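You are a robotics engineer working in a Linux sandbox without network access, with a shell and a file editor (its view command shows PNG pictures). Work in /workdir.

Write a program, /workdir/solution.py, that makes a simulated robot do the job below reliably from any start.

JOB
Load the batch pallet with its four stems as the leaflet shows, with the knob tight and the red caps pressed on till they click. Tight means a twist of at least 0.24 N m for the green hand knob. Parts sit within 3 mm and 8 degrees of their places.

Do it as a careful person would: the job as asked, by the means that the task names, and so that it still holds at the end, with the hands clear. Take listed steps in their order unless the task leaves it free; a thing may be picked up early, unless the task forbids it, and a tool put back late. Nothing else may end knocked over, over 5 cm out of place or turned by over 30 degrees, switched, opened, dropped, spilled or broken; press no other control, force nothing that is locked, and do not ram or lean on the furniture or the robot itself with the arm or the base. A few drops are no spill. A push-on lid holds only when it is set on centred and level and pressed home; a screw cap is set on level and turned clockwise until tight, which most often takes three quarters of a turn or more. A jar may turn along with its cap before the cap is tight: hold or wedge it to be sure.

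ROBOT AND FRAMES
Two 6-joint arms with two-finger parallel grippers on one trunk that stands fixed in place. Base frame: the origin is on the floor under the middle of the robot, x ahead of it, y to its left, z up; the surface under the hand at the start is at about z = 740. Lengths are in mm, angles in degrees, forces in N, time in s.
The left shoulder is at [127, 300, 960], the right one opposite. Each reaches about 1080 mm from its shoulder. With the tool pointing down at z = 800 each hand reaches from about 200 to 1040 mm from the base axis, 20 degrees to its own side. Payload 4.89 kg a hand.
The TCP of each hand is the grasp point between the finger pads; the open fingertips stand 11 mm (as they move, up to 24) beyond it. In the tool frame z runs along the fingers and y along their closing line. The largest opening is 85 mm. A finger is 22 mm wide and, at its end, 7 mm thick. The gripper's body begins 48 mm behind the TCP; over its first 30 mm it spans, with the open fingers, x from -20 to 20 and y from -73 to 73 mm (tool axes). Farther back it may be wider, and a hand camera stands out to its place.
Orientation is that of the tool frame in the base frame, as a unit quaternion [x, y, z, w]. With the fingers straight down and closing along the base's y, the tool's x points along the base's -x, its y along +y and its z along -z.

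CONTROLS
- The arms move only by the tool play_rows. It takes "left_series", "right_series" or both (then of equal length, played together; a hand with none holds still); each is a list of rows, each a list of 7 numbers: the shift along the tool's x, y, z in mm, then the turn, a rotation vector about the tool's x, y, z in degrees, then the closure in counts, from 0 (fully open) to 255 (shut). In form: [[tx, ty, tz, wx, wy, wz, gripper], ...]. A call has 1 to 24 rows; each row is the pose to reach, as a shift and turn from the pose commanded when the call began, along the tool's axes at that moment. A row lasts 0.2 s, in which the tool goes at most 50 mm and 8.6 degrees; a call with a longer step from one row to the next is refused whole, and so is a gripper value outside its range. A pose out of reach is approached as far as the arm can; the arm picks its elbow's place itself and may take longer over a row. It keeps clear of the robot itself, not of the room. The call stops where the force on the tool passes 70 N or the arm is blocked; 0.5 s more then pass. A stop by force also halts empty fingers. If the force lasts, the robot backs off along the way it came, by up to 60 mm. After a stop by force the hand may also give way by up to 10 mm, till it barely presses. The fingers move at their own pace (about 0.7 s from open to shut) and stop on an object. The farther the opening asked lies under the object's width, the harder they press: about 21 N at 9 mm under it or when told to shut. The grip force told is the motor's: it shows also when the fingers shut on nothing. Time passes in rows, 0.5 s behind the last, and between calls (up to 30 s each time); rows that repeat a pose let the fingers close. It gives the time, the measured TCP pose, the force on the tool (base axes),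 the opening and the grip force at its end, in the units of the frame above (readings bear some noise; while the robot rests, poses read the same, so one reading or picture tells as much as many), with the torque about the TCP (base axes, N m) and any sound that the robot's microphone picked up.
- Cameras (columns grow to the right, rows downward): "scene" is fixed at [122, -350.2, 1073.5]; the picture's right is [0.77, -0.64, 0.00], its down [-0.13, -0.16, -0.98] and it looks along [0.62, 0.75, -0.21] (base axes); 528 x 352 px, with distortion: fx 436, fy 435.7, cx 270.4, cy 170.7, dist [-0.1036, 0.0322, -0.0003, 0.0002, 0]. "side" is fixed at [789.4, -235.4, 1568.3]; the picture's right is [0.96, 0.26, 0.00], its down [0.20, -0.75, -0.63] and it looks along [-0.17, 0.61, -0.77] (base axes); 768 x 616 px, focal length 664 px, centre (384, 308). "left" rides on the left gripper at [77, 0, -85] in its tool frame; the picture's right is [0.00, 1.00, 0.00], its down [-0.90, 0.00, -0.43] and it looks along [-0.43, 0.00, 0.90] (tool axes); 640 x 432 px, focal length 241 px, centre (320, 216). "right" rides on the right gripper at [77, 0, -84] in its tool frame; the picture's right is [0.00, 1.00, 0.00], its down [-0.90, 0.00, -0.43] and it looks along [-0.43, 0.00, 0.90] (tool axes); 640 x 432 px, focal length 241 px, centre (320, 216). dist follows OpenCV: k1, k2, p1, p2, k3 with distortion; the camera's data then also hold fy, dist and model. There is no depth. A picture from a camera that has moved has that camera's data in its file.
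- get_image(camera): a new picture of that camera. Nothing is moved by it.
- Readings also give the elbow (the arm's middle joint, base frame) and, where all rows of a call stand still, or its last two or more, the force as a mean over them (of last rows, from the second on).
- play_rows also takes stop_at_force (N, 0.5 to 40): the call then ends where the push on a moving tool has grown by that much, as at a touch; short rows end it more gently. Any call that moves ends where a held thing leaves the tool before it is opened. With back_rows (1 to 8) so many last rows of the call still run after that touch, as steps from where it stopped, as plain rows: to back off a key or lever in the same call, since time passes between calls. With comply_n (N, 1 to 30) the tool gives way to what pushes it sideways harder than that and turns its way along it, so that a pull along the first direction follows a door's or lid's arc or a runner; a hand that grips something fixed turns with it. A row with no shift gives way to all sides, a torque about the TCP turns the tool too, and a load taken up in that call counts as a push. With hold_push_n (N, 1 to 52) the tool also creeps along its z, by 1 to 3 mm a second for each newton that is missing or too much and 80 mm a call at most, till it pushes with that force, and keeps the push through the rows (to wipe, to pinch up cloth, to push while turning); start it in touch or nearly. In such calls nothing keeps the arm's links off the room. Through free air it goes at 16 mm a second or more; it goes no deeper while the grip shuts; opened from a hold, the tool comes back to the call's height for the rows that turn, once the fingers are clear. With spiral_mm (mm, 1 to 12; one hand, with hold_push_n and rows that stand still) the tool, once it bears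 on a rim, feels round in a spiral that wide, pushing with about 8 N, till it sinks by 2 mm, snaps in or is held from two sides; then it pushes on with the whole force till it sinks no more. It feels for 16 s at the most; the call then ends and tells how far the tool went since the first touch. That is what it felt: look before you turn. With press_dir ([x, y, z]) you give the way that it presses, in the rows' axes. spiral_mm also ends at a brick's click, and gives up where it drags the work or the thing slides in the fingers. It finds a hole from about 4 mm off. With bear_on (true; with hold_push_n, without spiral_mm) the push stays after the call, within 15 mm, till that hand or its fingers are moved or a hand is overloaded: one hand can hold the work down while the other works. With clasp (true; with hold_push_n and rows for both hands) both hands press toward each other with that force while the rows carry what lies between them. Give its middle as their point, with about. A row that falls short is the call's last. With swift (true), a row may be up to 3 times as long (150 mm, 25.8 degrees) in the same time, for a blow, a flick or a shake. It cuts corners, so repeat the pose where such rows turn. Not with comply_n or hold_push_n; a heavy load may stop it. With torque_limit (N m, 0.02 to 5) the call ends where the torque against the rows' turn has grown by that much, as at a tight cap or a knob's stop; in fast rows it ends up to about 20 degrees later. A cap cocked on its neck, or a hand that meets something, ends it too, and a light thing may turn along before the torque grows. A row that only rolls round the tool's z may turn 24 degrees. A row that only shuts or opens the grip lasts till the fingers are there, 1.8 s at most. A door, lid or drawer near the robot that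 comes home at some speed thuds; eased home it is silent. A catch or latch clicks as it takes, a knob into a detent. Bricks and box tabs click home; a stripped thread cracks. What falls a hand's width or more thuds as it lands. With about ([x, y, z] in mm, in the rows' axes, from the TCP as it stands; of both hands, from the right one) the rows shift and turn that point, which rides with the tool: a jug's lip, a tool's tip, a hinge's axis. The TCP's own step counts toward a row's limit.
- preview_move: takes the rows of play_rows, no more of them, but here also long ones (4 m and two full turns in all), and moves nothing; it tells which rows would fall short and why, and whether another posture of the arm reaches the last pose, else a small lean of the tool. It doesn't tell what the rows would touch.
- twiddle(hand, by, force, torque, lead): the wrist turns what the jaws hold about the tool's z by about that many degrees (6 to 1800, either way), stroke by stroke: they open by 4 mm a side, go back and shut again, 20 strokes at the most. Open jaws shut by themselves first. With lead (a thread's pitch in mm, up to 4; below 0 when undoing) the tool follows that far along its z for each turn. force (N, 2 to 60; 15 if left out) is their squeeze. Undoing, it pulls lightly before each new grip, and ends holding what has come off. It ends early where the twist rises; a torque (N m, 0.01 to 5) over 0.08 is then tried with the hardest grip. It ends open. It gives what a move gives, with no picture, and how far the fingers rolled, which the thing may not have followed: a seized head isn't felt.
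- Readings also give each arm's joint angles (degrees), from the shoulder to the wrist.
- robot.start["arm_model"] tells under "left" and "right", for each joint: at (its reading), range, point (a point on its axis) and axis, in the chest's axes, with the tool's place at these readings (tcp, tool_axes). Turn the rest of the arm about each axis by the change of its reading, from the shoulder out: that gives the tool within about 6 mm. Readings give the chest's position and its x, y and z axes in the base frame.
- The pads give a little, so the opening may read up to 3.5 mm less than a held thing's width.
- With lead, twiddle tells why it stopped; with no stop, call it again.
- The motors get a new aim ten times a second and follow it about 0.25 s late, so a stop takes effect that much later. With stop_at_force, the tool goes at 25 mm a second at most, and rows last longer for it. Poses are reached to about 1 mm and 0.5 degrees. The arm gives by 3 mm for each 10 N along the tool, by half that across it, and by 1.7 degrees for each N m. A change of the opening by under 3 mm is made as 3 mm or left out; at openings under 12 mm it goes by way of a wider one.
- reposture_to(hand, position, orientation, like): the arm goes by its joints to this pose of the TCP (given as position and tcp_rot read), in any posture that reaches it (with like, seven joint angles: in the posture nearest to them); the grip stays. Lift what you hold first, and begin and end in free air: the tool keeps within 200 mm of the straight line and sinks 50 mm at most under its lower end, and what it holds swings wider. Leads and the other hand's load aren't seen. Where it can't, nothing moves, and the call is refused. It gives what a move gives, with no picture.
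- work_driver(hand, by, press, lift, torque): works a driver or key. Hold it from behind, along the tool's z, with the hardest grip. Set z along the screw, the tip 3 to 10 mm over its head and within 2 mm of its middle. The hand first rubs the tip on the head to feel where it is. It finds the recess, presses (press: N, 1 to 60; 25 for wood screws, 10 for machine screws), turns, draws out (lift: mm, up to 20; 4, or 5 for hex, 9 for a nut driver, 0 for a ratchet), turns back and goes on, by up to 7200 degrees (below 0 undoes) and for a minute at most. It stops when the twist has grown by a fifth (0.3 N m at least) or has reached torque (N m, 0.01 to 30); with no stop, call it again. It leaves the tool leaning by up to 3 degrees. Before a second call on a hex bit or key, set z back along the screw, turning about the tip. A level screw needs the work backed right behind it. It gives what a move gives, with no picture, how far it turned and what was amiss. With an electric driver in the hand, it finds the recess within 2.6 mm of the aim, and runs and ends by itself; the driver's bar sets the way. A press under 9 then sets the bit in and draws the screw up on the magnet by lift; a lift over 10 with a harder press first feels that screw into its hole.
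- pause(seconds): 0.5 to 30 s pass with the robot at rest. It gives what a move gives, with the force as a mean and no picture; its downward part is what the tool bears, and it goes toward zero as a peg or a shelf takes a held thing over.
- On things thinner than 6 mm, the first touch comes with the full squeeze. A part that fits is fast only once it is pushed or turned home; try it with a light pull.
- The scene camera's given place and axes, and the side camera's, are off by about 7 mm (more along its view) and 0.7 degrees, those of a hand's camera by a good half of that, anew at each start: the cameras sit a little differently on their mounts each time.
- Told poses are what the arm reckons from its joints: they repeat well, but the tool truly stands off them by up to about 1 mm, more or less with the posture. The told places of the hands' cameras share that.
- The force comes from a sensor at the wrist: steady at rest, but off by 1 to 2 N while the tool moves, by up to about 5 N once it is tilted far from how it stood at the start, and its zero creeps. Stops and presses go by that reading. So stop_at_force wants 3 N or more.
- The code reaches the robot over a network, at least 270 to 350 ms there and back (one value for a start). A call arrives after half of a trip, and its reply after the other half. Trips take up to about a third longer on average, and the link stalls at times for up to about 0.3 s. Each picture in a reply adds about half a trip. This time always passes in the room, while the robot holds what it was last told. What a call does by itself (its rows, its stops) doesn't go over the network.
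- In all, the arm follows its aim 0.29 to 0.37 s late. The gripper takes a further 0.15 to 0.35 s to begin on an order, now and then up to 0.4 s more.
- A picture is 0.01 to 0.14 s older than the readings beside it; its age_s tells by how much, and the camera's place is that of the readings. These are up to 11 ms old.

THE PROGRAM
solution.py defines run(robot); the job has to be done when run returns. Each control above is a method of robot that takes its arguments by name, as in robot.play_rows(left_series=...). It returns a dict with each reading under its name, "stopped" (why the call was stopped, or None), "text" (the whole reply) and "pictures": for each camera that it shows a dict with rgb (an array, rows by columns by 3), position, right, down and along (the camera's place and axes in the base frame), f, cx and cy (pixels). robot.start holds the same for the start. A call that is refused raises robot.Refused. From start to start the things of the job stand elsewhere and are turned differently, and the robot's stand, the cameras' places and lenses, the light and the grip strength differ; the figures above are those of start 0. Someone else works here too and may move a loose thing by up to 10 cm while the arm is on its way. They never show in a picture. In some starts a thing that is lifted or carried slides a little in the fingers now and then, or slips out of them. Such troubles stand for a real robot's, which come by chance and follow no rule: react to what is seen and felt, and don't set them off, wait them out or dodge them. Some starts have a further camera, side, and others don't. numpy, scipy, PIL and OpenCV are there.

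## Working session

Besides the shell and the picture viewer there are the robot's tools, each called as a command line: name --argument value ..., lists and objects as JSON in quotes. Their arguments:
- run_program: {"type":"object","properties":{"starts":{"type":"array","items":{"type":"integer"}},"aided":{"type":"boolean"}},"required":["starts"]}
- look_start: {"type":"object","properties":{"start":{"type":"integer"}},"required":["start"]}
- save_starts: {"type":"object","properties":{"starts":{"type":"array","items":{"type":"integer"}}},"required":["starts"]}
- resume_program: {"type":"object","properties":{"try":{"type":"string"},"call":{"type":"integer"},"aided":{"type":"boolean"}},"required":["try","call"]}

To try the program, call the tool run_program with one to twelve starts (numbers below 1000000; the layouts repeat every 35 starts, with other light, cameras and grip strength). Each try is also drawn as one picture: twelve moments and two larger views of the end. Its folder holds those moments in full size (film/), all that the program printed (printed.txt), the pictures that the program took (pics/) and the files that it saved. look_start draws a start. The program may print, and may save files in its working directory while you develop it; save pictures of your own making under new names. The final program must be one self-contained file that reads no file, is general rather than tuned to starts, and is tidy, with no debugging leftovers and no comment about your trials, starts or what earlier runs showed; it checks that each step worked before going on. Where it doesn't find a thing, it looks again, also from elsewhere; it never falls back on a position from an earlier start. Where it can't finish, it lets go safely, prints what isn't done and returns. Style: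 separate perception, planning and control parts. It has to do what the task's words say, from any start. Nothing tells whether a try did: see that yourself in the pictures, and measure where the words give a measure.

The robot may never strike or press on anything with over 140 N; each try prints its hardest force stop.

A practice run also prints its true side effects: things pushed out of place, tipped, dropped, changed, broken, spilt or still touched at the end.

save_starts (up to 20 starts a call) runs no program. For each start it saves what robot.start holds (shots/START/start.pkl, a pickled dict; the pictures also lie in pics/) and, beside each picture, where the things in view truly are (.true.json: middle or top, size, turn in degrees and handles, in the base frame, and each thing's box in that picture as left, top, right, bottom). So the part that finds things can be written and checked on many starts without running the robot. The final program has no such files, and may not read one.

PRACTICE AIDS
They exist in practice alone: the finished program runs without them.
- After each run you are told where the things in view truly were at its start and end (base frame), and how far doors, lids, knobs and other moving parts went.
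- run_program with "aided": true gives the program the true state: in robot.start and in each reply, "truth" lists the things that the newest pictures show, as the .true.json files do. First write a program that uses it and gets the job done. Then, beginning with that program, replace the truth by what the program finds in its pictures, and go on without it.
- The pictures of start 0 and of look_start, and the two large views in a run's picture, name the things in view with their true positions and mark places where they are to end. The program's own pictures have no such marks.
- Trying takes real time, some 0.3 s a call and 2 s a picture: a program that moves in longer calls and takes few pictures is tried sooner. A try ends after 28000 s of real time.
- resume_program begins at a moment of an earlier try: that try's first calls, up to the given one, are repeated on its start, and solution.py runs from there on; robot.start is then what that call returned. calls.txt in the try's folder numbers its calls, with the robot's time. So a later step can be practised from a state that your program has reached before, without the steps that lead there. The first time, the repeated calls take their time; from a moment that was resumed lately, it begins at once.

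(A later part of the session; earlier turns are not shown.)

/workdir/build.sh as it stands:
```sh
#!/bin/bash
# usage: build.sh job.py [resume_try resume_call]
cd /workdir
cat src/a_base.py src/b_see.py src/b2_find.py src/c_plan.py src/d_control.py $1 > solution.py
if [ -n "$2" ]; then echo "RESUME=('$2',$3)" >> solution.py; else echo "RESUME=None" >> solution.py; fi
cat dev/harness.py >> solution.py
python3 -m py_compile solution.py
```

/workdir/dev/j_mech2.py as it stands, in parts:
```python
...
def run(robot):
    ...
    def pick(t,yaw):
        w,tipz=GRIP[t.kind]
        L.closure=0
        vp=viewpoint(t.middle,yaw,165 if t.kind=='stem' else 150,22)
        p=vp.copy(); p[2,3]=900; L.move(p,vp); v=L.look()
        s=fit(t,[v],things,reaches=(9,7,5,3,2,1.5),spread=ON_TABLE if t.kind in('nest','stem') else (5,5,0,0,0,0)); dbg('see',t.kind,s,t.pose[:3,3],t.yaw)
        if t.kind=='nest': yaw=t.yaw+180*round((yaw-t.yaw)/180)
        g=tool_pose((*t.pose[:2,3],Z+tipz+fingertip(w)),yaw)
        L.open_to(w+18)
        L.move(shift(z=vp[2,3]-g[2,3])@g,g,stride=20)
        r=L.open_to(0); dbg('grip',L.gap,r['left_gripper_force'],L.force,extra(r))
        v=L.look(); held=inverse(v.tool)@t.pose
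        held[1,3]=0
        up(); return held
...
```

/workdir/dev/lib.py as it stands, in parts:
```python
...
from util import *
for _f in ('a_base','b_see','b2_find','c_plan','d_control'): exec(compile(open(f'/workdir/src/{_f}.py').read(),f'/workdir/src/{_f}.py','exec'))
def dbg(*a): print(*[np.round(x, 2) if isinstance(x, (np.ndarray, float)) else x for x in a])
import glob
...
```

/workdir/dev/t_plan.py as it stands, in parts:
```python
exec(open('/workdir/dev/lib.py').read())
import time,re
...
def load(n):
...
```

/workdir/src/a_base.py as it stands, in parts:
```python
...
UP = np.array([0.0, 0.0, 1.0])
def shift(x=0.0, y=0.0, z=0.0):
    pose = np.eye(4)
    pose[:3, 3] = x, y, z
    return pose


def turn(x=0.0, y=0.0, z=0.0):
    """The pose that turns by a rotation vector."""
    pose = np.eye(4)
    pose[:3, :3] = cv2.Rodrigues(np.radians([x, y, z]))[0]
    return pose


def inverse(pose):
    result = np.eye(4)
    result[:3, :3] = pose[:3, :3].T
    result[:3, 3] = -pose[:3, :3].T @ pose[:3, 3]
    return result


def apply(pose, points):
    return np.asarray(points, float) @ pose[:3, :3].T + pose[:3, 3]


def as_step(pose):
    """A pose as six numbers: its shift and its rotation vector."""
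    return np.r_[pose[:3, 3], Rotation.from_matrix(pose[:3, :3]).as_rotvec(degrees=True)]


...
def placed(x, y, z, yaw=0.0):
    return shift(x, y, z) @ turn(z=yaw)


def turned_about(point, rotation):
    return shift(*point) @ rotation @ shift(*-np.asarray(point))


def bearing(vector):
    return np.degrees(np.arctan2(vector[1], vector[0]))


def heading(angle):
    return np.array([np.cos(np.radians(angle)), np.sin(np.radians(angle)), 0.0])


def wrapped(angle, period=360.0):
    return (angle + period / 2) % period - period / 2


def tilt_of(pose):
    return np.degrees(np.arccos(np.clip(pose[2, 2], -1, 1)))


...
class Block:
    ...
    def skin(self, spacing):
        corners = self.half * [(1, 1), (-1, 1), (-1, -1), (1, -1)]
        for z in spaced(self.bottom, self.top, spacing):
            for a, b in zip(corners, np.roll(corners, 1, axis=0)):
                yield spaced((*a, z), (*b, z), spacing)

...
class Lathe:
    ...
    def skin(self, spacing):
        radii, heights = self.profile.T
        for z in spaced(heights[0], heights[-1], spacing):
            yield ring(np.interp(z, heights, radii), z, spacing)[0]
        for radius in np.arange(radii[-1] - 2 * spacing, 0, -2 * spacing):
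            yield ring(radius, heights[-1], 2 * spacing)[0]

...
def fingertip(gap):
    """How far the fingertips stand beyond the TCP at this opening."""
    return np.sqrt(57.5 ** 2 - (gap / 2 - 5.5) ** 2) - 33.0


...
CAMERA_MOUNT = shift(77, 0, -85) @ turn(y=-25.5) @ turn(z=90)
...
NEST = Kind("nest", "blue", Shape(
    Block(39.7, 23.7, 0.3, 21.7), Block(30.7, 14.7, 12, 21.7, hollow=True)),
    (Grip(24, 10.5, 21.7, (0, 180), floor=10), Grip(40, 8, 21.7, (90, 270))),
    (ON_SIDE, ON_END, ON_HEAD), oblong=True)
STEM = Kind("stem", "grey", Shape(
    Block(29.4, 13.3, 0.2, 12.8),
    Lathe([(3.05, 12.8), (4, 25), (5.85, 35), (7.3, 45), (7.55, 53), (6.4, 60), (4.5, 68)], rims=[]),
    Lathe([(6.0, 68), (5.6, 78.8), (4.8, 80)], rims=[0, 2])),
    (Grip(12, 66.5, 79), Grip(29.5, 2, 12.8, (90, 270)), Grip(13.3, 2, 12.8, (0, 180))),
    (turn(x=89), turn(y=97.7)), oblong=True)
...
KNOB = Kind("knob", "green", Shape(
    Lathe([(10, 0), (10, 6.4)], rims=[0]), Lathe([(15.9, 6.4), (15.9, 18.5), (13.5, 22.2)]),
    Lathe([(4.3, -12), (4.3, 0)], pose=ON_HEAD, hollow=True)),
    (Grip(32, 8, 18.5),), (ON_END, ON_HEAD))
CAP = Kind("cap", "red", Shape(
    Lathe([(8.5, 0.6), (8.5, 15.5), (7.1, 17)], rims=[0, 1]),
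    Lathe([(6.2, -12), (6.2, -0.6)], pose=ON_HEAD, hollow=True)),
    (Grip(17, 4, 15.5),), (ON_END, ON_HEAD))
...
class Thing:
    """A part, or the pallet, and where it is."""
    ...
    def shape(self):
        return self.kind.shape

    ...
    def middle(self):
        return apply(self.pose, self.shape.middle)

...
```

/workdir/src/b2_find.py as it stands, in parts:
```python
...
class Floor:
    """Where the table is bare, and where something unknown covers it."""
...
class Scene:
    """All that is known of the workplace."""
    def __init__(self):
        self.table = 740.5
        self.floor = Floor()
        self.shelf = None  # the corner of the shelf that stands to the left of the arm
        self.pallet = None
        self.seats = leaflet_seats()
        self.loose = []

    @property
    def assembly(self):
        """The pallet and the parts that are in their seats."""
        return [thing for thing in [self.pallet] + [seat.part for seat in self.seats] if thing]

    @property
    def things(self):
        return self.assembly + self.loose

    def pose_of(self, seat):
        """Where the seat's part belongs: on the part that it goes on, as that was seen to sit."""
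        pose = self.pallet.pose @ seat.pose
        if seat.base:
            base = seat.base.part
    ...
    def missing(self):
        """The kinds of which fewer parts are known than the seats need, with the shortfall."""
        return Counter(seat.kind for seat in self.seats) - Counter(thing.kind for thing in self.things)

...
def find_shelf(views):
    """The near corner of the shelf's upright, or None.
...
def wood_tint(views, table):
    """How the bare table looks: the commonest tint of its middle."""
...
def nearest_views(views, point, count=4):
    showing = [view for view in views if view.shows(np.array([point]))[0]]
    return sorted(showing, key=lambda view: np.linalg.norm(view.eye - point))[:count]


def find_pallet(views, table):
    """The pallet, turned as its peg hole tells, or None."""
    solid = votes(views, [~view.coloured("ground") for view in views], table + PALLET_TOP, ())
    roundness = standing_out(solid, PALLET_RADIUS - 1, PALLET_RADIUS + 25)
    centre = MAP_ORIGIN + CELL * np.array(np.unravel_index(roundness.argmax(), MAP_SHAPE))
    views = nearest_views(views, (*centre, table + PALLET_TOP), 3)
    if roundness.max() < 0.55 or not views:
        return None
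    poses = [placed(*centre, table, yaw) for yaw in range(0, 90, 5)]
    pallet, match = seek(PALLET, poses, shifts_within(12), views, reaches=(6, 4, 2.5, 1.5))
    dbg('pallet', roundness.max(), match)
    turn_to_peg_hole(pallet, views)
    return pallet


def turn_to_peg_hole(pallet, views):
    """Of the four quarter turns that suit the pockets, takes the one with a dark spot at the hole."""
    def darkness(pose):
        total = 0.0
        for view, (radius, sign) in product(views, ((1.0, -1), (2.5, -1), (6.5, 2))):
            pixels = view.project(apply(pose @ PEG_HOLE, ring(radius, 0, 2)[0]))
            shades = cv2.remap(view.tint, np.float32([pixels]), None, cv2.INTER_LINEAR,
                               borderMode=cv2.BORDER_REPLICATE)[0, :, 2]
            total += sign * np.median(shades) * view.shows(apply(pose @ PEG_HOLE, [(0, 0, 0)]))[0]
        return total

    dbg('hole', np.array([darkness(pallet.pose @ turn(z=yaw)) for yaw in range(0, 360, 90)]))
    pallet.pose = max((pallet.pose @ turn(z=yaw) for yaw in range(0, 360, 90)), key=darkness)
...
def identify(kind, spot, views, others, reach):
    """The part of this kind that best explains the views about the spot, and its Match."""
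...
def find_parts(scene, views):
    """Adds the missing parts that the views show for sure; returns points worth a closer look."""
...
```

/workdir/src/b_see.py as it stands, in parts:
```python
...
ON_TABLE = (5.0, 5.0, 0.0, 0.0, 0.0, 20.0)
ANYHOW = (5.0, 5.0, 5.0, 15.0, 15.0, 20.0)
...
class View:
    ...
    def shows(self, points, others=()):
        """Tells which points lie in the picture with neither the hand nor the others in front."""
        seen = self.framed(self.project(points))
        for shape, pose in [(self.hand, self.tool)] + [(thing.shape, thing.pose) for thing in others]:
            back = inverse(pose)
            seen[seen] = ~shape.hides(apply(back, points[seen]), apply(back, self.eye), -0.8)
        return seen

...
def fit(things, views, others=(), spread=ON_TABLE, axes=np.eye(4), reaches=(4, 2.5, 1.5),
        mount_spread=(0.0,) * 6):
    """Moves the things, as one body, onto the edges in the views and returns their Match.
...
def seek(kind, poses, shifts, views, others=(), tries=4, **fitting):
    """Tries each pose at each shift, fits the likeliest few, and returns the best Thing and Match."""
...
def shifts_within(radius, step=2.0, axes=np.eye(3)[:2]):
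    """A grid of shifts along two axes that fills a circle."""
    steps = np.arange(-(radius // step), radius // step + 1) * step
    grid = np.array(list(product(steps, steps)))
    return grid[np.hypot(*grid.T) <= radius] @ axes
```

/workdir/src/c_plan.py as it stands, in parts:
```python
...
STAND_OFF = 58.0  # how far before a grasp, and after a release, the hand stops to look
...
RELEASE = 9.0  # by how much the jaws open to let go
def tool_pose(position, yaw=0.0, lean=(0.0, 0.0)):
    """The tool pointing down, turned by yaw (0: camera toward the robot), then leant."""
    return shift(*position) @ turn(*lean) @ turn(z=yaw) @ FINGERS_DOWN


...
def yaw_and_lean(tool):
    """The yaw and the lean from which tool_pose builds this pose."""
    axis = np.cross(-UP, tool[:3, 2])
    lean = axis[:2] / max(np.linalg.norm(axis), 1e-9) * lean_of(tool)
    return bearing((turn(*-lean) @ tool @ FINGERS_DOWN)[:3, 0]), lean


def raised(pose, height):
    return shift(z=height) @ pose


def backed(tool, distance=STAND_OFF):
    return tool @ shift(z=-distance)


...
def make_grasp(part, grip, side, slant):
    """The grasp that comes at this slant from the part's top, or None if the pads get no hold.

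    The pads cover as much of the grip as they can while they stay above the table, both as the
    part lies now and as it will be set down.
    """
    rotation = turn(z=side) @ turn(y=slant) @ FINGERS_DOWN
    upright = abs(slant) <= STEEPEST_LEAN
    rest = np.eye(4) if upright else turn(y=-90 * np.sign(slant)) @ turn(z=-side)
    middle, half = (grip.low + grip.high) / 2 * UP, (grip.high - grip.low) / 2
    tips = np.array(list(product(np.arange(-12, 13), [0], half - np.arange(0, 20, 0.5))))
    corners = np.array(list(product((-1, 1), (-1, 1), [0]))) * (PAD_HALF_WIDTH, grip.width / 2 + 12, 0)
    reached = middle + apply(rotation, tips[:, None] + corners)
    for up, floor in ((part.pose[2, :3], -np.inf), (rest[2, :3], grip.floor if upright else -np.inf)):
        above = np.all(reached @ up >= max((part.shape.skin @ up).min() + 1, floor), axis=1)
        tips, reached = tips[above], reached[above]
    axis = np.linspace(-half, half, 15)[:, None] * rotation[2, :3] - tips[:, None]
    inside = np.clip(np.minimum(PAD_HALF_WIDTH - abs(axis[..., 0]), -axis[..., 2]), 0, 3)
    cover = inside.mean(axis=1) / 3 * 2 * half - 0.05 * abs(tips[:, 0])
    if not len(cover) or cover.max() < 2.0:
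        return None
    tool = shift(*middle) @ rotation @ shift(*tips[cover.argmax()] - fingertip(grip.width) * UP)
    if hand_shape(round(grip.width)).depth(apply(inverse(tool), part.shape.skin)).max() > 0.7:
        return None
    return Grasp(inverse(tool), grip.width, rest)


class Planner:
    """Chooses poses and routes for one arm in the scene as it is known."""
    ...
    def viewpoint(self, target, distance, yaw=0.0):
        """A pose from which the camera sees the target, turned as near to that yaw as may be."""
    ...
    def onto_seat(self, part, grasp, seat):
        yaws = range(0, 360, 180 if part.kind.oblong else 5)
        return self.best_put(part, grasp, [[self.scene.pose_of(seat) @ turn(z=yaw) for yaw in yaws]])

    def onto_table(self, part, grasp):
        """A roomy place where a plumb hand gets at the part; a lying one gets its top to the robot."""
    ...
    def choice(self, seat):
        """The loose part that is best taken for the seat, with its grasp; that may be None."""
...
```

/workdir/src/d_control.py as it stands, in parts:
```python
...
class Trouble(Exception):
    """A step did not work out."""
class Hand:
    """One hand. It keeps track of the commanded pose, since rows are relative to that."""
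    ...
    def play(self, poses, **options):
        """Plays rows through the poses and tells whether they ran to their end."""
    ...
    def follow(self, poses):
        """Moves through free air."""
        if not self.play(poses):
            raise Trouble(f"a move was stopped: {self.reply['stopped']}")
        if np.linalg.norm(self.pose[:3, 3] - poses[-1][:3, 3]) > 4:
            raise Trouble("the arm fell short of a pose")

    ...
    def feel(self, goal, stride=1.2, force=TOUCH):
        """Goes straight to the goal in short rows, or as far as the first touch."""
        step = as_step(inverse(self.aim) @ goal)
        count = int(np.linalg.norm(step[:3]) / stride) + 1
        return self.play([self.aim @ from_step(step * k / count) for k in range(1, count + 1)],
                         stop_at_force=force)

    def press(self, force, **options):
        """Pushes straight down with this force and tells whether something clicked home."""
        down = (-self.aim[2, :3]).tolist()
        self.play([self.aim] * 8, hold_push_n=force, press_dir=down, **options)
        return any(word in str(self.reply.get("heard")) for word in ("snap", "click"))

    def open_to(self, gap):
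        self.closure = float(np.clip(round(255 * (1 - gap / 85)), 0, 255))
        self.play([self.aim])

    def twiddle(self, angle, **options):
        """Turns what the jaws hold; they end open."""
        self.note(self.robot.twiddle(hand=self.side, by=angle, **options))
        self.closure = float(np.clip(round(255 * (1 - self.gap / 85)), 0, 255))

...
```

```bash
cd /workdir; cat > src/b3_track.py <<'E'


# =================================================================================================
# Perception: keeping track of what has been found
# =================================================================================================

def drop_vanished(scene, view, held):
    """Forgets the loose parts that the view should show but doesn't; returns where they were."""
    gone = []
    for thing in scene.loose:
        if thing is not held and np.linalg.norm(thing.middle - view.eye) < 380:
            others = [other for other in scene.things if other is not thing]
            match = fit([Thing(thing.kind, thing.pose)], [view], others, reaches=(3, 1.5))
            if match.count > 25 and match.share < 0.35:
                dbg('   vanished', thing.kind.name, thing.middle, match)
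                gone.append(thing)
    scene.loose = [thing for thing in scene.loose if thing not in gone]
    return [thing.middle for thing in gone]


def track_assembly(scene, views, reaches=(5, 3, 2, 1.5)):
    """Fits the pallet with all that is on it, and tells whether it is still about where it was."""
    things = scene.assembly
    level = shift(z=scene.table - scene.pallet.pose[2, 3])
    copies = [Thing(thing.kind, level @ thing.pose) for thing in things]
    match = fit(copies, views, scene.loose, (3, 3, 0.4, 0, 0, 3), reaches=reaches)
    dbg('   assembly', match, as_step(inverse(things[0].pose) @ copies[0].pose))
    if match.share < 0.55:
        return False
    for thing, copy in zip(things, copies):
        thing.pose = copy.pose
    return True


def refind_assembly(scene, views):
    """Finds the pallet anew, with all that is on it, and tells whether it was found."""
    pallet = find_pallet(views, scene.table, scene.things[1:1])
    if pallet is None:
        return False
    turn_to_peg_hole(pallet, nearest_views(views, pallet.middle))
    move = pallet.pose @ inverse(scene.pallet.pose)
    for thing in scene.assembly:
        thing.pose = move @ thing.pose
    return track_assembly(scene, nearest_views(views, pallet.middle))


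def track_part(scene, part, views):
    """Fits a loose part anew, also a little way off, and tells whether it was found."""
    others = [thing for thing in scene.things if thing is not part]
    height = apply(part.pose, part.shape.skin)[:, 2].min()
    spread = ON_TABLE if height < scene.table + 3 else ANYHOW
    found, match = seek(part.kind, [part.pose], shifts_within(4), views, others, spread=spread)
    dbg('   part', part.kind.name, match, as_step(inverse(part.pose) @ found.pose))
    if not match.sure:
        found, match = identify(part.kind, np.r_[part.middle[:2], height], views, others, 20)
    if match.sure:
        part.pose = found.pose
    return match.sure


def pose_in_hand(scene, part, held, view, lifted):
    """The part's pose in the tool frame as the view shows it, or None if it isn't there.

    On the table its height is known. Once lifted it can slide down and swing between the pads.
    """
    others = [thing for thing in scene.things if thing is not part]
    down = view.tool[2, [0, 2]] ** 2
    across, along = (0.3 + 2.5 * down) if lifted else (2.0 - 1.7 * down)
    fitting = {"spread": (across, 0.3, along, 0, 5 if lifted else 1.5, 3), "axes": view.tool}
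    found = Thing(part.kind, view.tool @ held)
    match = fit([found], [view], others, **fitting)
    dbg('   in hand', match, as_step(inverse(view.tool) @ found.pose @ inverse(held))[3:], inverse(view.tool)[:3, :3] @ (found.middle - apply(view.tool @ held, part.shape.middle)))
    if match.share < 0.7:
        pad = (0, 0, fingertip(20) - 6)
        poses = [view.tool @ turned_about(pad, turn(y=swing)) @ held for swing in range(-30, 31, 5)]
        slides = shifts_within(12, 1.0, view.tool[:3, [0, 2]].T)
        slid, better = seek(part.kind, poses, slides, [view], others, **fitting)
        dbg('   slid', better, as_step(inverse(view.tool) @ slid.pose @ inverse(held)))
        if better.merit > match.merit + 3:
            found, match = slid, better
    return inverse(view.tool) @ found.pose if match.share > 0.5 else None


def offset_from_seat(scene, seat, pose):
    """How far a part at this pose is from its seat: in mm, and in degrees."""
    local = inverse(scene.pose_of(seat)) @ pose
    twist = abs(wrapped(bearing(local[:3, 0]), 180)) if seat.kind.oblong else 0
    return (np.linalg.norm(apply(local, seat.kind.shape.middle) - seat.kind.shape.middle),
            max(tilt_of(local), twist))


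def sits_right(scene, seat, views):
    """Fits the seat's part and tells whether it sits in its place; None where too little shows."""
    part = seat.part
    found = Thing(part.kind, part.pose)
    others = [thing for thing in scene.things if thing is not part]
    match = fit([found], views, others, (1, 1, 2, 1.5, 1.5, 3), reaches=(3, 2, 1.5))
    distance, angle = offset_from_seat(scene, seat, found.pose)
    dbg('   sits', part.kind.name, match, as_step(inverse(scene.pose_of(seat)) @ found.pose), distance, angle)
    if match.count < 25:
        return None
    if match.share < 0.5 or distance > 2.6 or angle > 6:
        return False
    part.pose = placed(*found.pose[:2, 3], scene.pose_of(seat)[2, 3], found.yaw)
    return True
E
cat > src/e_job.py <<'E'


# =================================================================================================
# The job
# =================================================================================================

PARKED = tool_pose((430, -400, 1100))  # where the right hand waits, out of the way
SHELF_VIEWS = [tool_pose((560, 400, 1060), 60, (15, 25)), tool_pose((450, 370, 1060), 45, (15, 15)),
               tool_pose((350, 330, 1060), 45, (15, 15)), tool_pose((420, 300, 1090), 30, (15, 25)),
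               tool_pose((540, 330, 1090), 40, (15, 30))]
SURVEY_ROWS, SURVEY_COLUMNS = (430, 640, 850), (50, 290, 530, 770)
FAR, NEAR = 325.0, 225.0  # the camera's distance for an overview and for a close look
HOVER = 15.0  # how high over the mouth of its seat a part is lined up
NUDGES = [np.zeros(3)] + [radius * heading(way) for radius in (0.8, 1.6) for way in (0, 180, 90, 270)]
KNOB_TORQUE, KNOB_PITCH = 0.33, 1.25  # N m, with a margin over the 0.24 asked for; mm a turn
CAP_PUSHES = (23.0, 30.0)
MOST_TROUBLES = 8  # with one seat


class Stuck(Exception):
    """The job can't go on."""


class Job:
    """Works through the seats in their order, and looks again whenever a step goes wrong."""

    def __init__(self, robot):
        self.robot, self.hand, self.scene = robot, Hand(robot, "left"), Scene()
        self.planner = Planner(self.hand.linkage, self.scene)
        self.load = self.grasp = None  # the part in the hand, and how it is held
        self.clues = []  # the places where parts were last seen before they went missing

    # ---- Moving and looking

    def go(self, goal, land=True):
        """Takes the hand over all that is in the way to the goal, or only to high above it."""
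        self.carry_along()
        route = self.planner.route(self.hand.aim, goal, self.hand.gap, self.load)
        if route is None:
            raise Trouble("there is no clear way")
        self.hand.follow(route if land else route[:-1])

    def carry_along(self):
        if self.load:
            self.load.pose = self.hand.aim @ self.grasp.held

    def look(self):
        view = self.hand.look()
        self.carry_along()
        self.clues += drop_vanished(self.scene, view, self.load)
        return view

    def views_of(self, point, distance, yaws):
        """Views of the point with the hand turned so, as far as they can be had."""
        views = []
        for yaw in yaws:
            pose = self.planner.viewpoint(np.asarray(point), distance, yaw)
            if pose is not None and self.planner.route(self.hand.aim, pose, self.hand.gap) is not None:
                self.go(pose)
                views.append(self.look())
        return views

    # ---- Finding things

    def prepare(self):
        """Finds the shelf, the pallet and the parts, and calibrates the camera on the pallet."""
        scene, hand = self.scene, self.hand
        Hand(self.robot, "right").move(PARKED)
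        views = []
        for pose in SHELF_VIEWS:
            if scene.shelf is None:
                hand.move(pose)
                views.append(hand.look())
                scene.shelf = find_shelf(views[-3:]) if len(views) >= 3 else None
        for yaw in (0, 90, -90):
            views = self.survey(yaw)
            scene.pallet = find_pallet(views, scene.table)
            if scene.pallet:
                close = self.views_of(scene.pallet.middle - 18 * UP, NEAR, (-90, 0, 90))
                if calibrate(scene.pallet, close, views):
                    return self.search(views + close)
                scene.pallet = None
        raise Stuck("the pallet was not found")

    def survey(self, yaw):
        """Views of the whole station, row by row from the front, so that the back is known in time."""
        views = []
        for row, x in enumerate(SURVEY_ROWS):
            for y in SURVEY_COLUMNS[::(-1) ** row]:
                views += self.views_of((x, y, self.scene.table), FAR, [yaw])
            if row and views:
                self.hand.camera.wood = wood_tint(views, self.scene.table)
                self.scene.floor = Floor(views, self.scene.table, self.scene.things)
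        return views

    def examine(self, views):
        """Finds missing parts in the views, with closer looks in doubt; tells whether all are known."""
        for point in find_parts(self.scene, views):
            if self.scene.missing():
                close = self.views_of(point, NEAR, (-40, 40))
                find_parts(self.scene, close)
                views += close
        return not self.scene.missing()

    def search(self, overview=()):
        """Looks for the missing parts: near where they were last seen, then all over."""
        scene = self.scene
        while self.clues and scene.missing():
            x, y, _ = self.clues.pop()
            self.examine(self.views_of((x, y, scene.table), FAR, (-60, 0, 60)))
        for yaw in (0, 90, -90):
            if scene.missing():
                views = overview if overview and not yaw else self.survey(yaw)
                scene.floor = Floor(views, scene.table, scene.things)
                self.examine(views)
                scene.floor = Floor(views, scene.table, scene.things)
        self.clues = []
        dbg('loose', [(t.kind.name, t.middle.round().tolist(), round(tilt_of(t.pose))) for t in scene.loose])
        if scene.missing():
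            raise Stuck("not found: " + ", ".join(kind.name for kind in scene.missing()))
        for seat, part in product(scene.seats, list(scene.loose)):
            if (part.kind is seat.kind and not seat.part and (not seat.base or seat.base.part)
                    and part is not self.load and offset_from_seat(scene, seat, part.pose)[0] < 2.5):
                self.enter(seat, part)

    def inspect(self):
        """Views the pallet from three sides, and gives up the seats whose parts don't sit right."""
        scene = self.scene
        views = self.views_of(scene.pallet.middle, NEAR + 40, (-80, 0, 80))
        if not views or not track_assembly(scene, views):
            if not (refind_assembly(scene, views) or refind_assembly(scene, self.survey(0))):
                raise Stuck("the pallet was lost from sight")
            views = self.views_of(scene.pallet.middle, NEAR + 40, (-80, 0, 80))
            track_assembly(scene, views)
        for seat in scene.seats:
            if seat.part and ((seat.base and not seat.base.part)
                              or sits_right(scene, seat, views) is False):
                self.clues.append(seat.part.middle)
                seat.part, seat.done = None, False

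    def forget(self, part):
        if part in self.scene.loose:
            self.scene.loose.remove(part)
            self.clues.append(part.middle)

    def enter(self, seat, part):
        self.scene.loose.remove(part)
        seat.part = part
        part.pose = placed(*part.pose[:2, 3], self.scene.pose_of(seat)[2, 3], part.yaw)

    # ---- Taking and putting

    def pick(self, seat):
        """Takes a part for the seat."""
        scene, hand = self.scene, self.hand
        part, grasp = self.planner.choice(seat)
        if grasp is None or tilt_of(part.pose) > 10:
            views = self.views_of(part.middle, NEAR, (-40, 40))
            self.forget(part)
            self.examine(views)
            self.search()
            part, grasp = self.planner.choice(seat)
        for _ in range(3):
            if grasp is None:
                raise Trouble(f"there is no room to take the {part.kind.name}")
            dbg('pick', part.kind.name, part.middle, yaw_and_lean(part.pose @ inverse(grasp.held)), grasp.opening, grasp.direct)
            hand.open_to(grasp.opening)
            self.go(backed(part.pose @ inverse(grasp.held)))
            planned = part.pose
            if not track_part(scene, part, [self.look()]) or part not in scene.loose:
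                self.forget(part)
            if scene.missing():
                raise Trouble("a part is no longer where it was")
            change = as_step(inverse(planned) @ part.pose)
            if np.linalg.norm(change[:3]) < 3 and np.linalg.norm(change[3:]) < 8:
                return self.take(part, grasp)
            grasp = self.planner.grasp(part, seat)
        raise Trouble(f"the {part.kind.name} doesn't stay put")

    def take(self, part, grasp):
        """From the stand-off, feels its way to the grasp and closes on the part."""
        hand, goal = self.hand, part.pose @ inverse(grasp.held)
        hand.move(backed(goal, STAND_OFF - 4))
        hand.feel(goal, stride=4)
        if (inverse(hand.pose) @ goal)[2, 3] > 2:
            raise Trouble(f"the fingers met something on the way to the {part.kind.name}")
        hand.open_to(0)
        dbg('grip', hand.gap, hand.reply['left_gripper_force'], hand.reply['left_ft_force'])
        if abs(hand.gap - grasp.width) > 3.5:
            raise Trouble(f"the fingers got no proper hold of the {part.kind.name}")
        view = hand.look()
        x, _, z = (inverse(view.tool) @ goal)[:3, 3]
        held = shift(x, 0, z) @ grasp.held
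        seen = pose_in_hand(self.scene, part, held, view, lifted=False)
        self.load, self.grasp = part, replace(grasp, held=held if seen is None else seen)

    def check_load(self, view):
        """Finds how the load lies in the fingers now."""
        held = pose_in_hand(self.scene, self.load, self.grasp.held, view, lifted=True)
        if held is None or self.hand.gap < self.grasp.width - 4:
            raise Trouble(f"the {self.load.kind.name} doesn't lie in the fingers as it should")
        self.grasp = replace(self.grasp, held=held)
        self.carry_along()

    def let_go(self):
        self.hand.open_to(self.grasp.width + RELEASE)
        self.load = None
        self.hand.move(backed(self.hand.aim))

    def set_down(self):
        """Puts the load on a roomy place on the table, to be taken anew."""
        hand, part = self.hand, self.load
        place = self.planner.onto_table(part, self.grasp)
        if place is None:
            raise Trouble(f"there is no room to set the {part.kind.name} down")
        dbg('set down', place[:3, 3])
        self.go(raised(place @ inverse(self.grasp.held), HOVER), land=False)
        self.check_load(self.look())
        goal = place @ inverse(self.grasp.held)
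        hand.move(raised(goal, hand.aim[2, 3] - goal[2, 3]))
        if hand.feel(raised(goal, 6), stride=4):
            hand.feel(raised(goal, -6))
        if hand.pose[2, 3] - goal[2, 3] > 5:
            raise Trouble(f"the {part.kind.name} met something over the table")
        self.let_go()
        part.pose = place
        if not track_part(self.scene, part, [self.look()]):
            self.forget(part)

    def line_up(self, seat):
        """Looks at the seat and at the load."""
        view = self.look()
        if not track_assembly(self.scene, [view]):
            raise Trouble("the pallet is no longer where it was")
        if seat.base:
            sits_right(self.scene, seat.base, [view])
        self.check_load(view)

    def insert(self, seat):
        """Brings the load over its seat and feels it in, with small nudges where it catches."""
        scene, hand, part = self.scene, self.hand, self.load
        place = self.planner.onto_seat(part, self.grasp, seat)
        if place is None:
            return self.set_down()
        spin = inverse(scene.pose_of(seat)) @ place

        def goal(height):
            return raised(scene.pose_of(seat) @ spin @ inverse(self.grasp.held), height)

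        dbg('insert', part.kind.name, yaw_and_lean(goal(0)))
        hover = seat.way_in + HOVER
        self.go(goal(hover), land=False)
        if hand.aim[2, 3] > goal(hover + 8)[2, 3]:
            self.line_up(seat)
            hand.move(goal(hand.aim[2, 3] - goal(0)[2, 3]))
        for attempt, nudge in enumerate(NUDGES):
            if attempt % 5 == 0:
                if not hand.feel(goal(hover), stride=4):
                    raise Trouble(f"the {part.kind.name} met something over its seat")
                self.line_up(seat)
            hand.move(shift(*nudge) @ goal(seat.way_in + 2))
            hand.feel(shift(*nudge) @ goal(-5))
            short = hand.pose[2, 3] - goal(0)[2, 3]
            dbg('peck', nudge, (hand.pose - goal(0))[:3, 3], hand.reply['left_ft_force'], hand.reply.get('heard'))
            if seat.kind is NEST and short > seat.way_in - 3.5:
                hand.press(8, spiral_mm=3)
            elif seat.kind not in (STEM, KNOB, CAP) and 1.5 < short < seat.way_in - 3.5:
                hand.press(10)
            short = hand.pose[2, 3] - goal(0)[2, 3]
            dbg('short', short)
            if short < (seat.way_in - 3.5 if seat.kind in (KNOB, CAP) else 2.5):
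                part.pose = hand.pose @ self.grasp.held
                return self.enter(seat, part)
            hand.move(raised(hand.aim, seat.way_in + 2 - short))
        raise Trouble(f"the {part.kind.name} didn't go into its seat")

    # ---- Fastening

    def tighten(self, seat):
        """Screws the knob down, upright over the post, till it stands a trial twist."""
        hand = self.hand
        for _ in range(8):
            hand.twiddle(720, force=20, torque=KNOB_TORQUE, lead=KNOB_PITCH)
            risen = "twist" in (hand.reply["stopped"] or "")
            dbg('twiddle', hand.reply['stopped'], hand.reply.get('fingers rolled'), (inverse(self.scene.pose_of(seat)) @ hand.pose @ self.grasp.held)[:3, 3], yaw_and_lean(hand.pose), hand.gap)
            hand.open_to(self.grasp.width + RELEASE)
            x, y, _ = self.scene.pose_of(seat)[:3, 3]
            hand.move(tool_pose((x, y, hand.aim[2, 3]), 0))
            hand.open_to(0)
            if abs(hand.gap - self.grasp.width) > 3.5:
                raise Trouble("the knob is not between the fingers")
            if risen and hand.stands_twist(KNOB_TORQUE):
                return
        raise Trouble("the knob didn't get tight")

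    def click(self, seat):
        """Presses the cap on: by its sides and, if they slip, with the fingertips from above."""
        hand = self.hand
        if any(hand.press(force) for force in CAP_PUSHES):
            return self.let_go()
        self.let_go()
        hand.open_to(0)
        top = apply(self.scene.pose_of(seat), (0, 0, CAP.shape.skin[:, 2].max() + fingertip(0)))
        tool = tool_pose(top, yaw_and_lean(hand.aim)[0])
        self.go(raised(tool, HOVER))
        hand.feel(raised(tool, -2))
        clicked = hand.press(CAP_PUSHES[-1] + 8)
        hand.move(raised(tool, HOVER))
        hand.open_to(self.grasp.width + RELEASE)
        hand.move(raised(tool, STAND_OFF - HOVER))
        if not clicked:
            raise Trouble("the cap didn't click")

    # ---- The steps

    def serve(self, seat):
        """Takes the seat one step toward being done."""
        if not seat.part:
            if not self.load:
                self.pick(seat)
            if self.grasp.direct:
                self.insert(seat)
            else:
                self.set_down()
        elif seat.kind in (KNOB, CAP):
            grasp = self.planner.grasp(seat.part, seat)
            if grasp is None:
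                raise Trouble(f"there is no room to take hold of the {seat.kind.name}")
            self.hand.open_to(grasp.opening)
            self.go(backed(seat.part.pose @ inverse(grasp.held)))
            self.take(seat.part, grasp)
        else:
            seat.done = True
        if seat.part and self.load:
            self.load = None
            if seat.kind is CAP:
                self.click(seat)
            else:
                if seat.kind is KNOB:
                    self.tighten(seat)
                self.let_go()
            seat.done = True
            views = [self.look()]
            if not (track_assembly(self.scene, views) and sits_right(self.scene, seat, views)):
                self.inspect()

    def recover(self, troubles):
        """Gets clear after a trouble and takes stock; a load that keeps failing is set down."""
        hand = self.hand
        if self.load and hand.gap < self.grasp.width - 4:
            self.carry_along()
            self.forget(self.load)
            self.load = None
        elif self.load:
            self.grasp = replace(self.grasp, direct=self.grasp.direct and troubles % 2 == 1)
        else:
            if hand.closure == 255:
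                hand.open_to(hand.gap + RELEASE)
            if hand.aim[2, 3] < self.scene.table + 140:
                hand.move(backed(hand.aim, 40))
        self.inspect()

    def work(self):
        scene, troubles, inspected = self.scene, Counter(), False
        self.prepare()
        while not inspected:
            seat = next((seat for seat in scene.seats if not seat.done), None)
            try:
                if scene.missing():
                    self.search()
                elif seat:
                    self.serve(seat)
                else:
                    self.inspect()
                    inspected = all(seat.done for seat in scene.seats)
            except Trouble as trouble:
                print(f"Looking again: {trouble}.")
                dbg('TROUBLE', trouble)
                troubles[seat] += 1
                if troubles[seat] > MOST_TROUBLES:
                    raise Stuck(trouble) from trouble
                self.recover(troubles[seat])

    def withdraw(self):
        """Lets go of any load on the table and lifts the hand clear."""
        if self.load:
            self.set_down()
        self.go(raised(self.hand.aim, max(self.scene.table + 240 - self.hand.aim[2, 3], 0)))


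def run(robot):
    job = Job(robot)
    try:
        job.work()
    except (Stuck, Trouble, robot.Refused) as reason:
        print(f"Stopped: {reason}.")
    try:
        job.withdraw()
    except (Trouble, robot.Refused) as reason:
        print(f"The hand stays where it is: {reason}.")
    left = Counter(seat.kind.name for seat in job.scene.seats if not seat.done)
    print("Not done: " + ", ".join(f"{count} x {name}" for name, count in left.items()) if left
          else "The pallet is loaded.")
E
python3 - <<'E'
s=open('/workdir/src/b2_find.py').read()
s=s.replace('''    dbg('pallet', roundness.max(), match)
    turn_to_peg_hole(pallet, views)
    return pallet
''','''    dbg('pallet', roundness.max(), match)
    return pallet


def calibrate(pallet, close, overview):
    """Fits the camera's mount together with the pallet, and tells whether that worked."""
    camera = close[0].camera if close else None
    if len(close) < 2:
        return False
    match = fit([pallet], close + nearest_views(overview, pallet.middle, 6), (), (5, 5, 0, 0, 0, 10),
                reaches=(9, 7, 5, 3, 2, 1.5), mount_spread=(6, 6, 6, 1, 1, 1))
    turn_to_peg_hole(pallet, close)
    dbg('calib', match, as_step(inverse(CAMERA_MOUNT) @ camera.mount), pallet.pose[:3, 3], pallet.yaw)
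    if not match.sure:
        camera.mount = CAMERA_MOUNT
    return match.sure
''')
open('/workdir/src/b2_find.py','w').write(s)
s=open('/workdir/src/b3_track.py').read()
s=s.replace("find_pallet(views, scene.table, scene.things[1:1])","find_pallet(views, scene.table)")
open('/workdir/src/b3_track.py','w').write(s)
s=open('/workdir/src/d_control.py').read()
s=s.replace('''    def open_to(self, gap):
''','''    def stands_twist(self, torque):
        """Turns slowly clockwise and tells whether what the jaws hold stood up to this torque."""
        self.play([self.aim @ turn(z=1.2 * k) for k in range(1, 21)], torque_limit=torque)
        dbg('trial twist', self.reply['stopped'], self.reply['left_ft_torque'])
        return "torque" in (self.reply["stopped"] or "")

    def open_to(self, gap):
''')
s=s.replace('''        return any(word in str(self.reply.get("heard"))''','''        dbg('press', force, self.reply['stopped'], self.reply.get('heard'), self.pose[:3, 3], self.reply['left_ft_force'])
        return any(word in str(self.reply.get("heard"))''')
s=s.replace('''    @property
    def twist(self):
        """The torque against a clockwise turn, as seen from above."""
        return self.reply[self.side + "_ft_torque"][2]

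''','')
open('/workdir/src/d_control.py','w').write(s)
s=open('/workdir/build.sh').read().replace("src/b2_find.py","src/b2_find.py src/b3_track.py"); open('/workdir/build.sh','w').write(s)
s=open('/workdir/dev/lib.py').read().replace("'b2_find',","'b2_find','b3_track',"); open('/workdir/dev/lib.py','w').write(s)
s=open('/workdir/dev/harness.py').read()
s=s.replace("*[np.round(x, 2) if isinstance(x, (np.ndarray, float)) else x for x in a]","*map(_fmt, a)")
s=s.replace("def dbg(*a):","""def _fmt(x):
    if isinstance(x, Match): return f'{x.share:.2f}/{x.count}'
    if isinstance(x, (np.ndarray, tuple)): return '[' + ' '.join(str(_fmt(y)) for y in x) + ']'
    if isinstance(x, (float, np.floating)): return f'{x:.1f}' if abs(x) > 2 else f'{x:.2f}'
    return x
def dbg(*a):""")
open('/workdir/dev/harness.py','w').write(s)
E
./build.sh src/e_job.py; grep -h "stopped" runs/01[0-4]*/log.txt | grep -i -m2 "torque" | cut -c1-300
```

```text
(no output)
```

run_program --starts '[24]'

```text
start 24: the program ran to its end; ended at 1075 s after 447 calls; force stops 0; side effects: none; picture: runs/017_start24/film.png
truly, at the start (base frame, mm): round batch pallet middle [547.0, 413.0, 780.0], turned 31.0 degrees; blue stem nest middle [599.0, 721.0, 751.0], turned 142.0 degrees; blasted stem middle [779.0, 242.0, 780.0], turned 126.0 degrees; blue stem nest middle [578.0, 604.0, 751.0], turned 75.0 degrees; blasted stem middle [767.0, 314.0, 780.0], turned -126.0 degrees; blue stem nest middle [660.0, 803.0, 751.0], turned -37.0 degrees; blasted stem middle [566.0, 250.0, 780.0], turned 164.0 degrees; blue stem nest middle [518.0, 640.0, 751.0], turned 54.0 degrees; blasted stem middle [751.0, 52.0, 780.0], turned 72.0 degrees; black clamp disc middle [710.0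, 603.0, 750.0], turned -77.0 degrees; thick brass washer middle [734.0, 691.0, 744.0], turned -160.0 degrees; yellow batch peg middle [512.0, 224.0, 758.0], turned 93.0 degrees; red masking cap middle [690.0, 359.0, 748.0], turned -152.0 degrees; red masking cap middle [484.0, 183.0, 748.0], turned -58.0 degrees; red masking cap middle [795.0, 167.0, 748.0], turned 94.0 degrees; red masking cap middle [588.0, 108.0, 748.0], turned 95.0 degrees
truly, at the end (base frame, mm): round batch pallet middle [547.0, 413.0, 780.0], turned 31.0 degrees; blue stem nest middle [500.0, 384.0, 765.0], turned -149.0 degrees; blasted stem middle [501.0, 384.0, 806.0], turned -150.0 degrees; blue stem nest middle [595.0, 441.0, 765.0], turned 31.0 degrees; blasted stem middle [519.0, 460.0, 806.0], turned 121.0 degrees; blue stem nest middle [576.0, 366.0, 765.0], turned -58.0 degrees; blasted stem middle [595.0, 441.0, 806.0], turned -149.0 degrees; blue stem nest middle [519.0, 460.0, 765.0], turned -59.0 degrees; blasted stem middle [576.0, 366.0, 806.0], turned -57.0 degrees; black clamp disc middle [548.0, 413.0, 788.0], turned -95.0 degrees; thick brass washer middle [548.0, 413.0, 802.0], turned -179.0 degrees; yellow batch peg middle [512.0, 224.0, 758.0], turned 93.0 degrees; red masking cap middle [595.0, 441.0, 842.0], turned -135.0 degrees; red masking cap middle [484.0, 183.0, 748.0], turned -58.0 degrees; red masking cap middle [795.0, 167.0, 748.0], turned 94.0 degrees; red masking cap middle [588.0, 108.0, 748.0], turned 95.0 degrees
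Looking again: the stem didn't go into its seat.
Looking again: the arm fell short of a pose.
Looking again: the arm fell short of a pose.
Looking again: the arm fell short of a pose.
Looking again: the arm fell short of a pose.
Looking again: the arm fell short of a pose.
Looking again: the arm fell short of a pose.
Looking again: the arm fell short of a pose.
Looking again: the arm fell short of a pose.
Looking again: the arm fell short of a pose.
Stopped: the arm fell short of a pose.
Not done: 4 x cap, 1 x peg
```

```bash
cd /workdir; wc -l runs/017_start24/log.txt; sed -n '1,150p' runs/017_start24/log.txt | cut -c1-140 | grep -v -E "identify|short|grip" | head -130
```

```text
382 runs/017_start24/log.txt
[7] shelf 0.31 0.15 0.16
[31] pallet 0.94 0.61/1056
[37] hole [7.7 0.12 0.02 -0.82]
[37] calib 0.91/2655 [0.51 -2.0 -5.1 0.26 0.18 -0.13] [547.5 413.2 740.5] 31.5
[37] loose [('disc', [710.0, 603.0, 750.0], 0), ('nest', [519.0, 641.0, 751.0], 0), ('nest', [578.0, 604.0, 751.0], 0), ('nest', [660.0, 804
[37] pick nest [578.1 604.2 751.2] [74.4 [0.00 -0.00]] 41 True
[40]    part nest 1.00/134 [0.21 0.19 0.00 0.00 0.00 0.25]
[44]    in hand 0.94/144 [0.00 -0.30 0.33] [0.18 -0.04 -0.10]
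[44] insert nest [31.8 [-0.16 0.26]]
[47]    assembly 0.95/674 [-0.26 -0.04 -0.22 0.00 0.00 -0.01]
[47]    in hand 0.93/144 [0.00 0.09 0.03] [0.06 -0.05 -0.08]
[49] peck [0.00 0.00 0.00] [0.31 -0.07 -0.13] [0.3, -0.1, 1.8] None
[52]    assembly 0.94/710 [0.11 -0.00 0.05 0.00 0.00 0.05]
[52]    sits nest 1.00/116 [-0.07 -0.18 0.22 0.05 -0.39 -0.06] 0.33 0.40
[52] pick nest [518.5 640.8 751.2] [54.0 [0.00 -0.00]] 41 True
[55]    part nest 1.00/135 [-0.25 0.17 0.00 0.00 0.00 -0.29]
[59]    in hand 0.92/144 [0.00 -0.62 -0.14] [-0.41 -0.05 0.04]
[59] insert nest [-58.6 [0.53 0.32]]
[62]    assembly 0.96/339 [0.31 0.29 0.36 0.00 0.00 0.00]
[62]    in hand 0.89/144 [-0.00 1.54 0.24] [0.05 -0.02 -0.37]
[64] peck [0.00 0.00 0.00] [0.10 0.11 0.44] [0.4, 0.3, 0.4] None
[67]    assembly 0.96/490 [-0.15 -0.11 -0.13 0.00 0.00 0.01]
[67]    sits nest 1.00/119 [0.41 -0.14 0.57 0.79 -0.08 -179.5] 0.66 0.51
[67] pick nest [599.6 721.6 751.2] [-38.3 [-0.00 -0.00]] 41 True
[70]    part nest 1.00/136 [0.01 0.06 0.00 0.00 0.00 -0.01]
[74]    in hand 0.92/145 [-0.00 -0.00 0.44] [0.02 -0.06 -0.08]
[74] insert nest [32.0 [-0.00 0.00]]
[76]    assembly 0.98/371 [-0.04 -0.15 -0.30 0.00 0.00 0.07]
[76]    in hand 0.96/142 [0.00 -0.51 -0.29] [0.00 0.03 0.09]
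[79]    assembly 0.98/334 [-0.02 0.21 0.11 0.00 0.00 -0.06]
[79]    in hand 0.96/145 [-0.00 0.07 -0.19] [0.00 -0.04 0.02]
[81] peck [0.00 0.00 0.00] [0.01 -0.01 -0.51] [0.5, 0.7, 1.0] None
[84]    assembly 0.98/494 [-0.29 -0.16 -0.03 0.00 0.00 -0.11]
[84]    sits nest 1.00/115 [0.12 0.04 0.15 0.00 0.26 -0.11] 0.23 0.26
[84] pick nest [660.0 804.0 751.2] [-36.6 [-0.00 -0.00]] 41 True
[87]    part nest 1.00/135 [-0.38 -0.01 0.00 0.00 0.00 -0.31]
[91]    in hand 0.94/142 [-0.00 -0.56 0.67] [0.14 -0.04 -0.12]
[91] insert nest [-57.9 [0.48 0.30]]
[93]    assembly 0.95/729 [0.21 0.17 0.15 0.00 0.00 0.07]
[93]    in hand 0.92/142 [-0.00 1.07 -0.10] [0.06 -0.08 -0.37]
[96]    assembly 0.91/848 [0.12 -0.23 0.07 0.00 0.00 0.03]
[96]    in hand 0.94/142 [0.00 -0.15 -0.12] [0.12 0.01 -0.08]
[98] peck [0.00 0.00 0.00] [-0.32 0.15 0.54] [0.1, 0.3, 0.8] None
[101]    assembly 0.98/861 [0.13 0.11 -0.00 0.00 0.00 -0.02]
[101]    sits nest 1.00/117 [-0.40 -0.02 0.41 -1.33 -0.18 -179.7] 0.47 0.85
[101] pick stem [566.6 250.0 780.4] [-16.8 [-0.00 -0.00]] 29 True
[104]    part stem 0.93/109 [-0.39 0.35 0.00 0.00 0.00 0.88]
[108]    in hand 0.93/126 [0.00 0.01 -0.13] [-0.16 -0.18 -0.00]
[108] insert stem [31.3 [0.00 -0.01]]
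[111]    assembly 0.96/741 [-0.29 -0.06 -0.14 0.00 0.00 0.03]
[111]    sits nest 1.00/64 [-0.23 -0.09 0.07 0.21 0.05 0.02] 0.27 0.22
[111]    in hand 0.87/126 [0.00 0.12 -0.25] [0.02 0.12 -0.04]
[113] peck [0.00 0.00 0.00] [0.32 -0.16 9.8] [-0.1, 1.1, 0.1] None
[116] peck [0.80 0.00 0.00] [0.72 0.74 0.48] [0.0, 1.3, 0.9] None
[119]    assembly 0.96/728 [-0.03 0.09 -0.24 0.00 0.00 -0.05]
[119]    sits stem 0.90/95 [0.34 -0.06 0.04 0.19 0.39 0.43] 0.65 0.43
[119] pick stem [767.3 314.1 780.4] [54.9 [0.00 -0.00]] 29 True
[122]    part stem 0.82/108 [-0.24 -0.01 0.00 0.00 0.00 -0.40]
[126]    in hand 0.80/129 [0.00 0.20 -1.67] [-0.06 -0.14 -0.01]
[126] insert stem [-59.7 [-0.17 -0.11]]
[128]    assembly 0.97/488 [0.25 0.11 0.46 0.00 0.00 -0.03]
[128]    sits nest 1.00/66 [0.20 -0.12 0.72 0.25 -0.20 -179.1] 0.75 0.93
[128]    in hand 0.94/146 [0.00 -0.26 -0.59] [0.00 -0.02 -0.20]
[131]    assembly 0.97/489 [-0.03 0.15 0.01 0.00 0.00 -0.02]
[131]    sits nest 1.00/64 [0.15 -0.08 0.19 0.45 -0.14 -179.2] 0.22 0.76
[131]    in hand 0.95/131 [0.00 0.02 -0.04] [0.01 -0.08 -0.04]
[133] peck [0.00 0.00 0.00] [-0.34 0.31 -0.08] [0.1, 0.6, 1.2] None
[136]    assembly 0.96/642 [0.01 -0.24 0.08 0.00 0.00 0.16]
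[136]    sits stem 0.93/95 [-0.24 0.05 -0.07 -0.11 -0.12 -0.53] 0.36 0.53
[136] pick stem [779.1 242.5 780.4] [-53.9 [-0.00 -0.00]] 29 True
[139]    part stem 0.84/108 [-0.19 0.11 0.00 0.00 0.00 0.06]
[143]    in hand 0.92/131 [-0.00 0.32 -1.62] [0.44 -0.38 -0.01]
[143] insert stem [29.9 [0.16 -0.28]]
[146]    assembly 0.93/578 [-0.27 -0.09 -0.23 0.00 0.00 -0.16]
[146]    sits nest 0.89/74 [0.40 -0.06 0.30 -0.13 0.14 -0.19] 0.52 0.19
[146]    in hand 0.88/130 [-0.00 0.38 -0.67] [0.05 0.12 0.21]
[148] peck [0.00 0.00 0.00] [0.54 0.21 9.2] [0.2, 0.3, 1.4] None
[151] peck [0.80 0.00 0.00] [0.64 0.41 9.1] [-0.1, 0.3, 0.5] None
[154] peck [-0.80 0.00 0.00] [-0.66 0.01 9.9] [0.4, 0.5, 1.0] None
[157] peck [0.00 0.80 0.00] [-0.26 0.91 9.9] [0.8, 0.4, 1.0] None
[160] peck [-0.00 -0.80 0.00] [-0.16 -1.29 9.7] [0.4, 0.2, 0.8] None
[163]    assembly 0.93/555 [-0.00 -0.01 -0.02 0.00 0.00 0.04]
[163]    sits nest 1.00/64 [0.19 -0.01 0.41 0.08 0.15 -0.60] 0.47 0.60
[163]    in hand 0.87/128 [-0.00 0.89 0.21] [0.07 0.06 0.57]
[165] peck [1.60 0.00 0.00] [1.21 0.48 8.9] [-0.1, 0.5, 1.4] None
[168] peck [-1.60 0.00 0.00] [-1.59 -0.12 9.3] [0.6, 0.1, 1.1] None
[171] peck [0.00 1.60 0.00] [0.21 1.68 9.2] [0.2, 0.2, 0.9] None
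[174] peck [-0.00 -1.60 0.00] [0.21 -1.92 9.3] [-0.2, 0.2, 0.8] None
[175] TROUBLE the stem didn't go into its seat
[181]    assembly 0.88/1907 [0.25 0.01 -0.04 0.00 0.00 0.01]
[181]    sits nest 0.91/166 [-0.03 0.07 0.18 0.26 -0.43 -0.11] 0.21 0.50
[181]    sits nest 0.84/154 [0.33 0.02 0.05 -0.45 0.61 179.9] 0.29 0.48
[181]    sits nest 0.98/237 [0.05 -0.09 -0.05 -0.16 0.17 -0.44] 0.11 0.44
[181]    sits nest 0.91/194 [0.12 0.13 -0.38 -0.21 0.42 -179.6] 0.41 0.43
[181]    sits stem 0.94/232 [0.26 -0.47 -0.06 -0.07 0.16 -0.42] 0.57 0.42
[181]    sits stem 0.82/247 [-0.09 -0.12 0.15 -0.07 0.06 -0.74] 0.18 0.74
[181] insert stem [29.0 [0.78 -1.39]]
[184]    assembly 0.93/545 [-0.17 0.06 0.02 0.00 0.00 -0.00]
[184]    sits nest 1.00/64 [0.20 -0.07 0.35 -0.04 0.05 -0.48] 0.41 0.48
[184]    in hand 0.91/126 [-0.00 0.27 0.51] [0.05 0.04 0.10]
[186] peck [0.00 0.00 0.00] [0.49 -0.40 8.9] [0.3, -0.1, 1.4] None
[189] peck [0.80 0.00 0.00] [0.69 0.40 8.8] [0.0, 0.4, 0.8] None
[192] peck [-0.80 0.00 0.00] [-0.81 -0.20 9.1] [0.3, 0.0, 0.5] None
```

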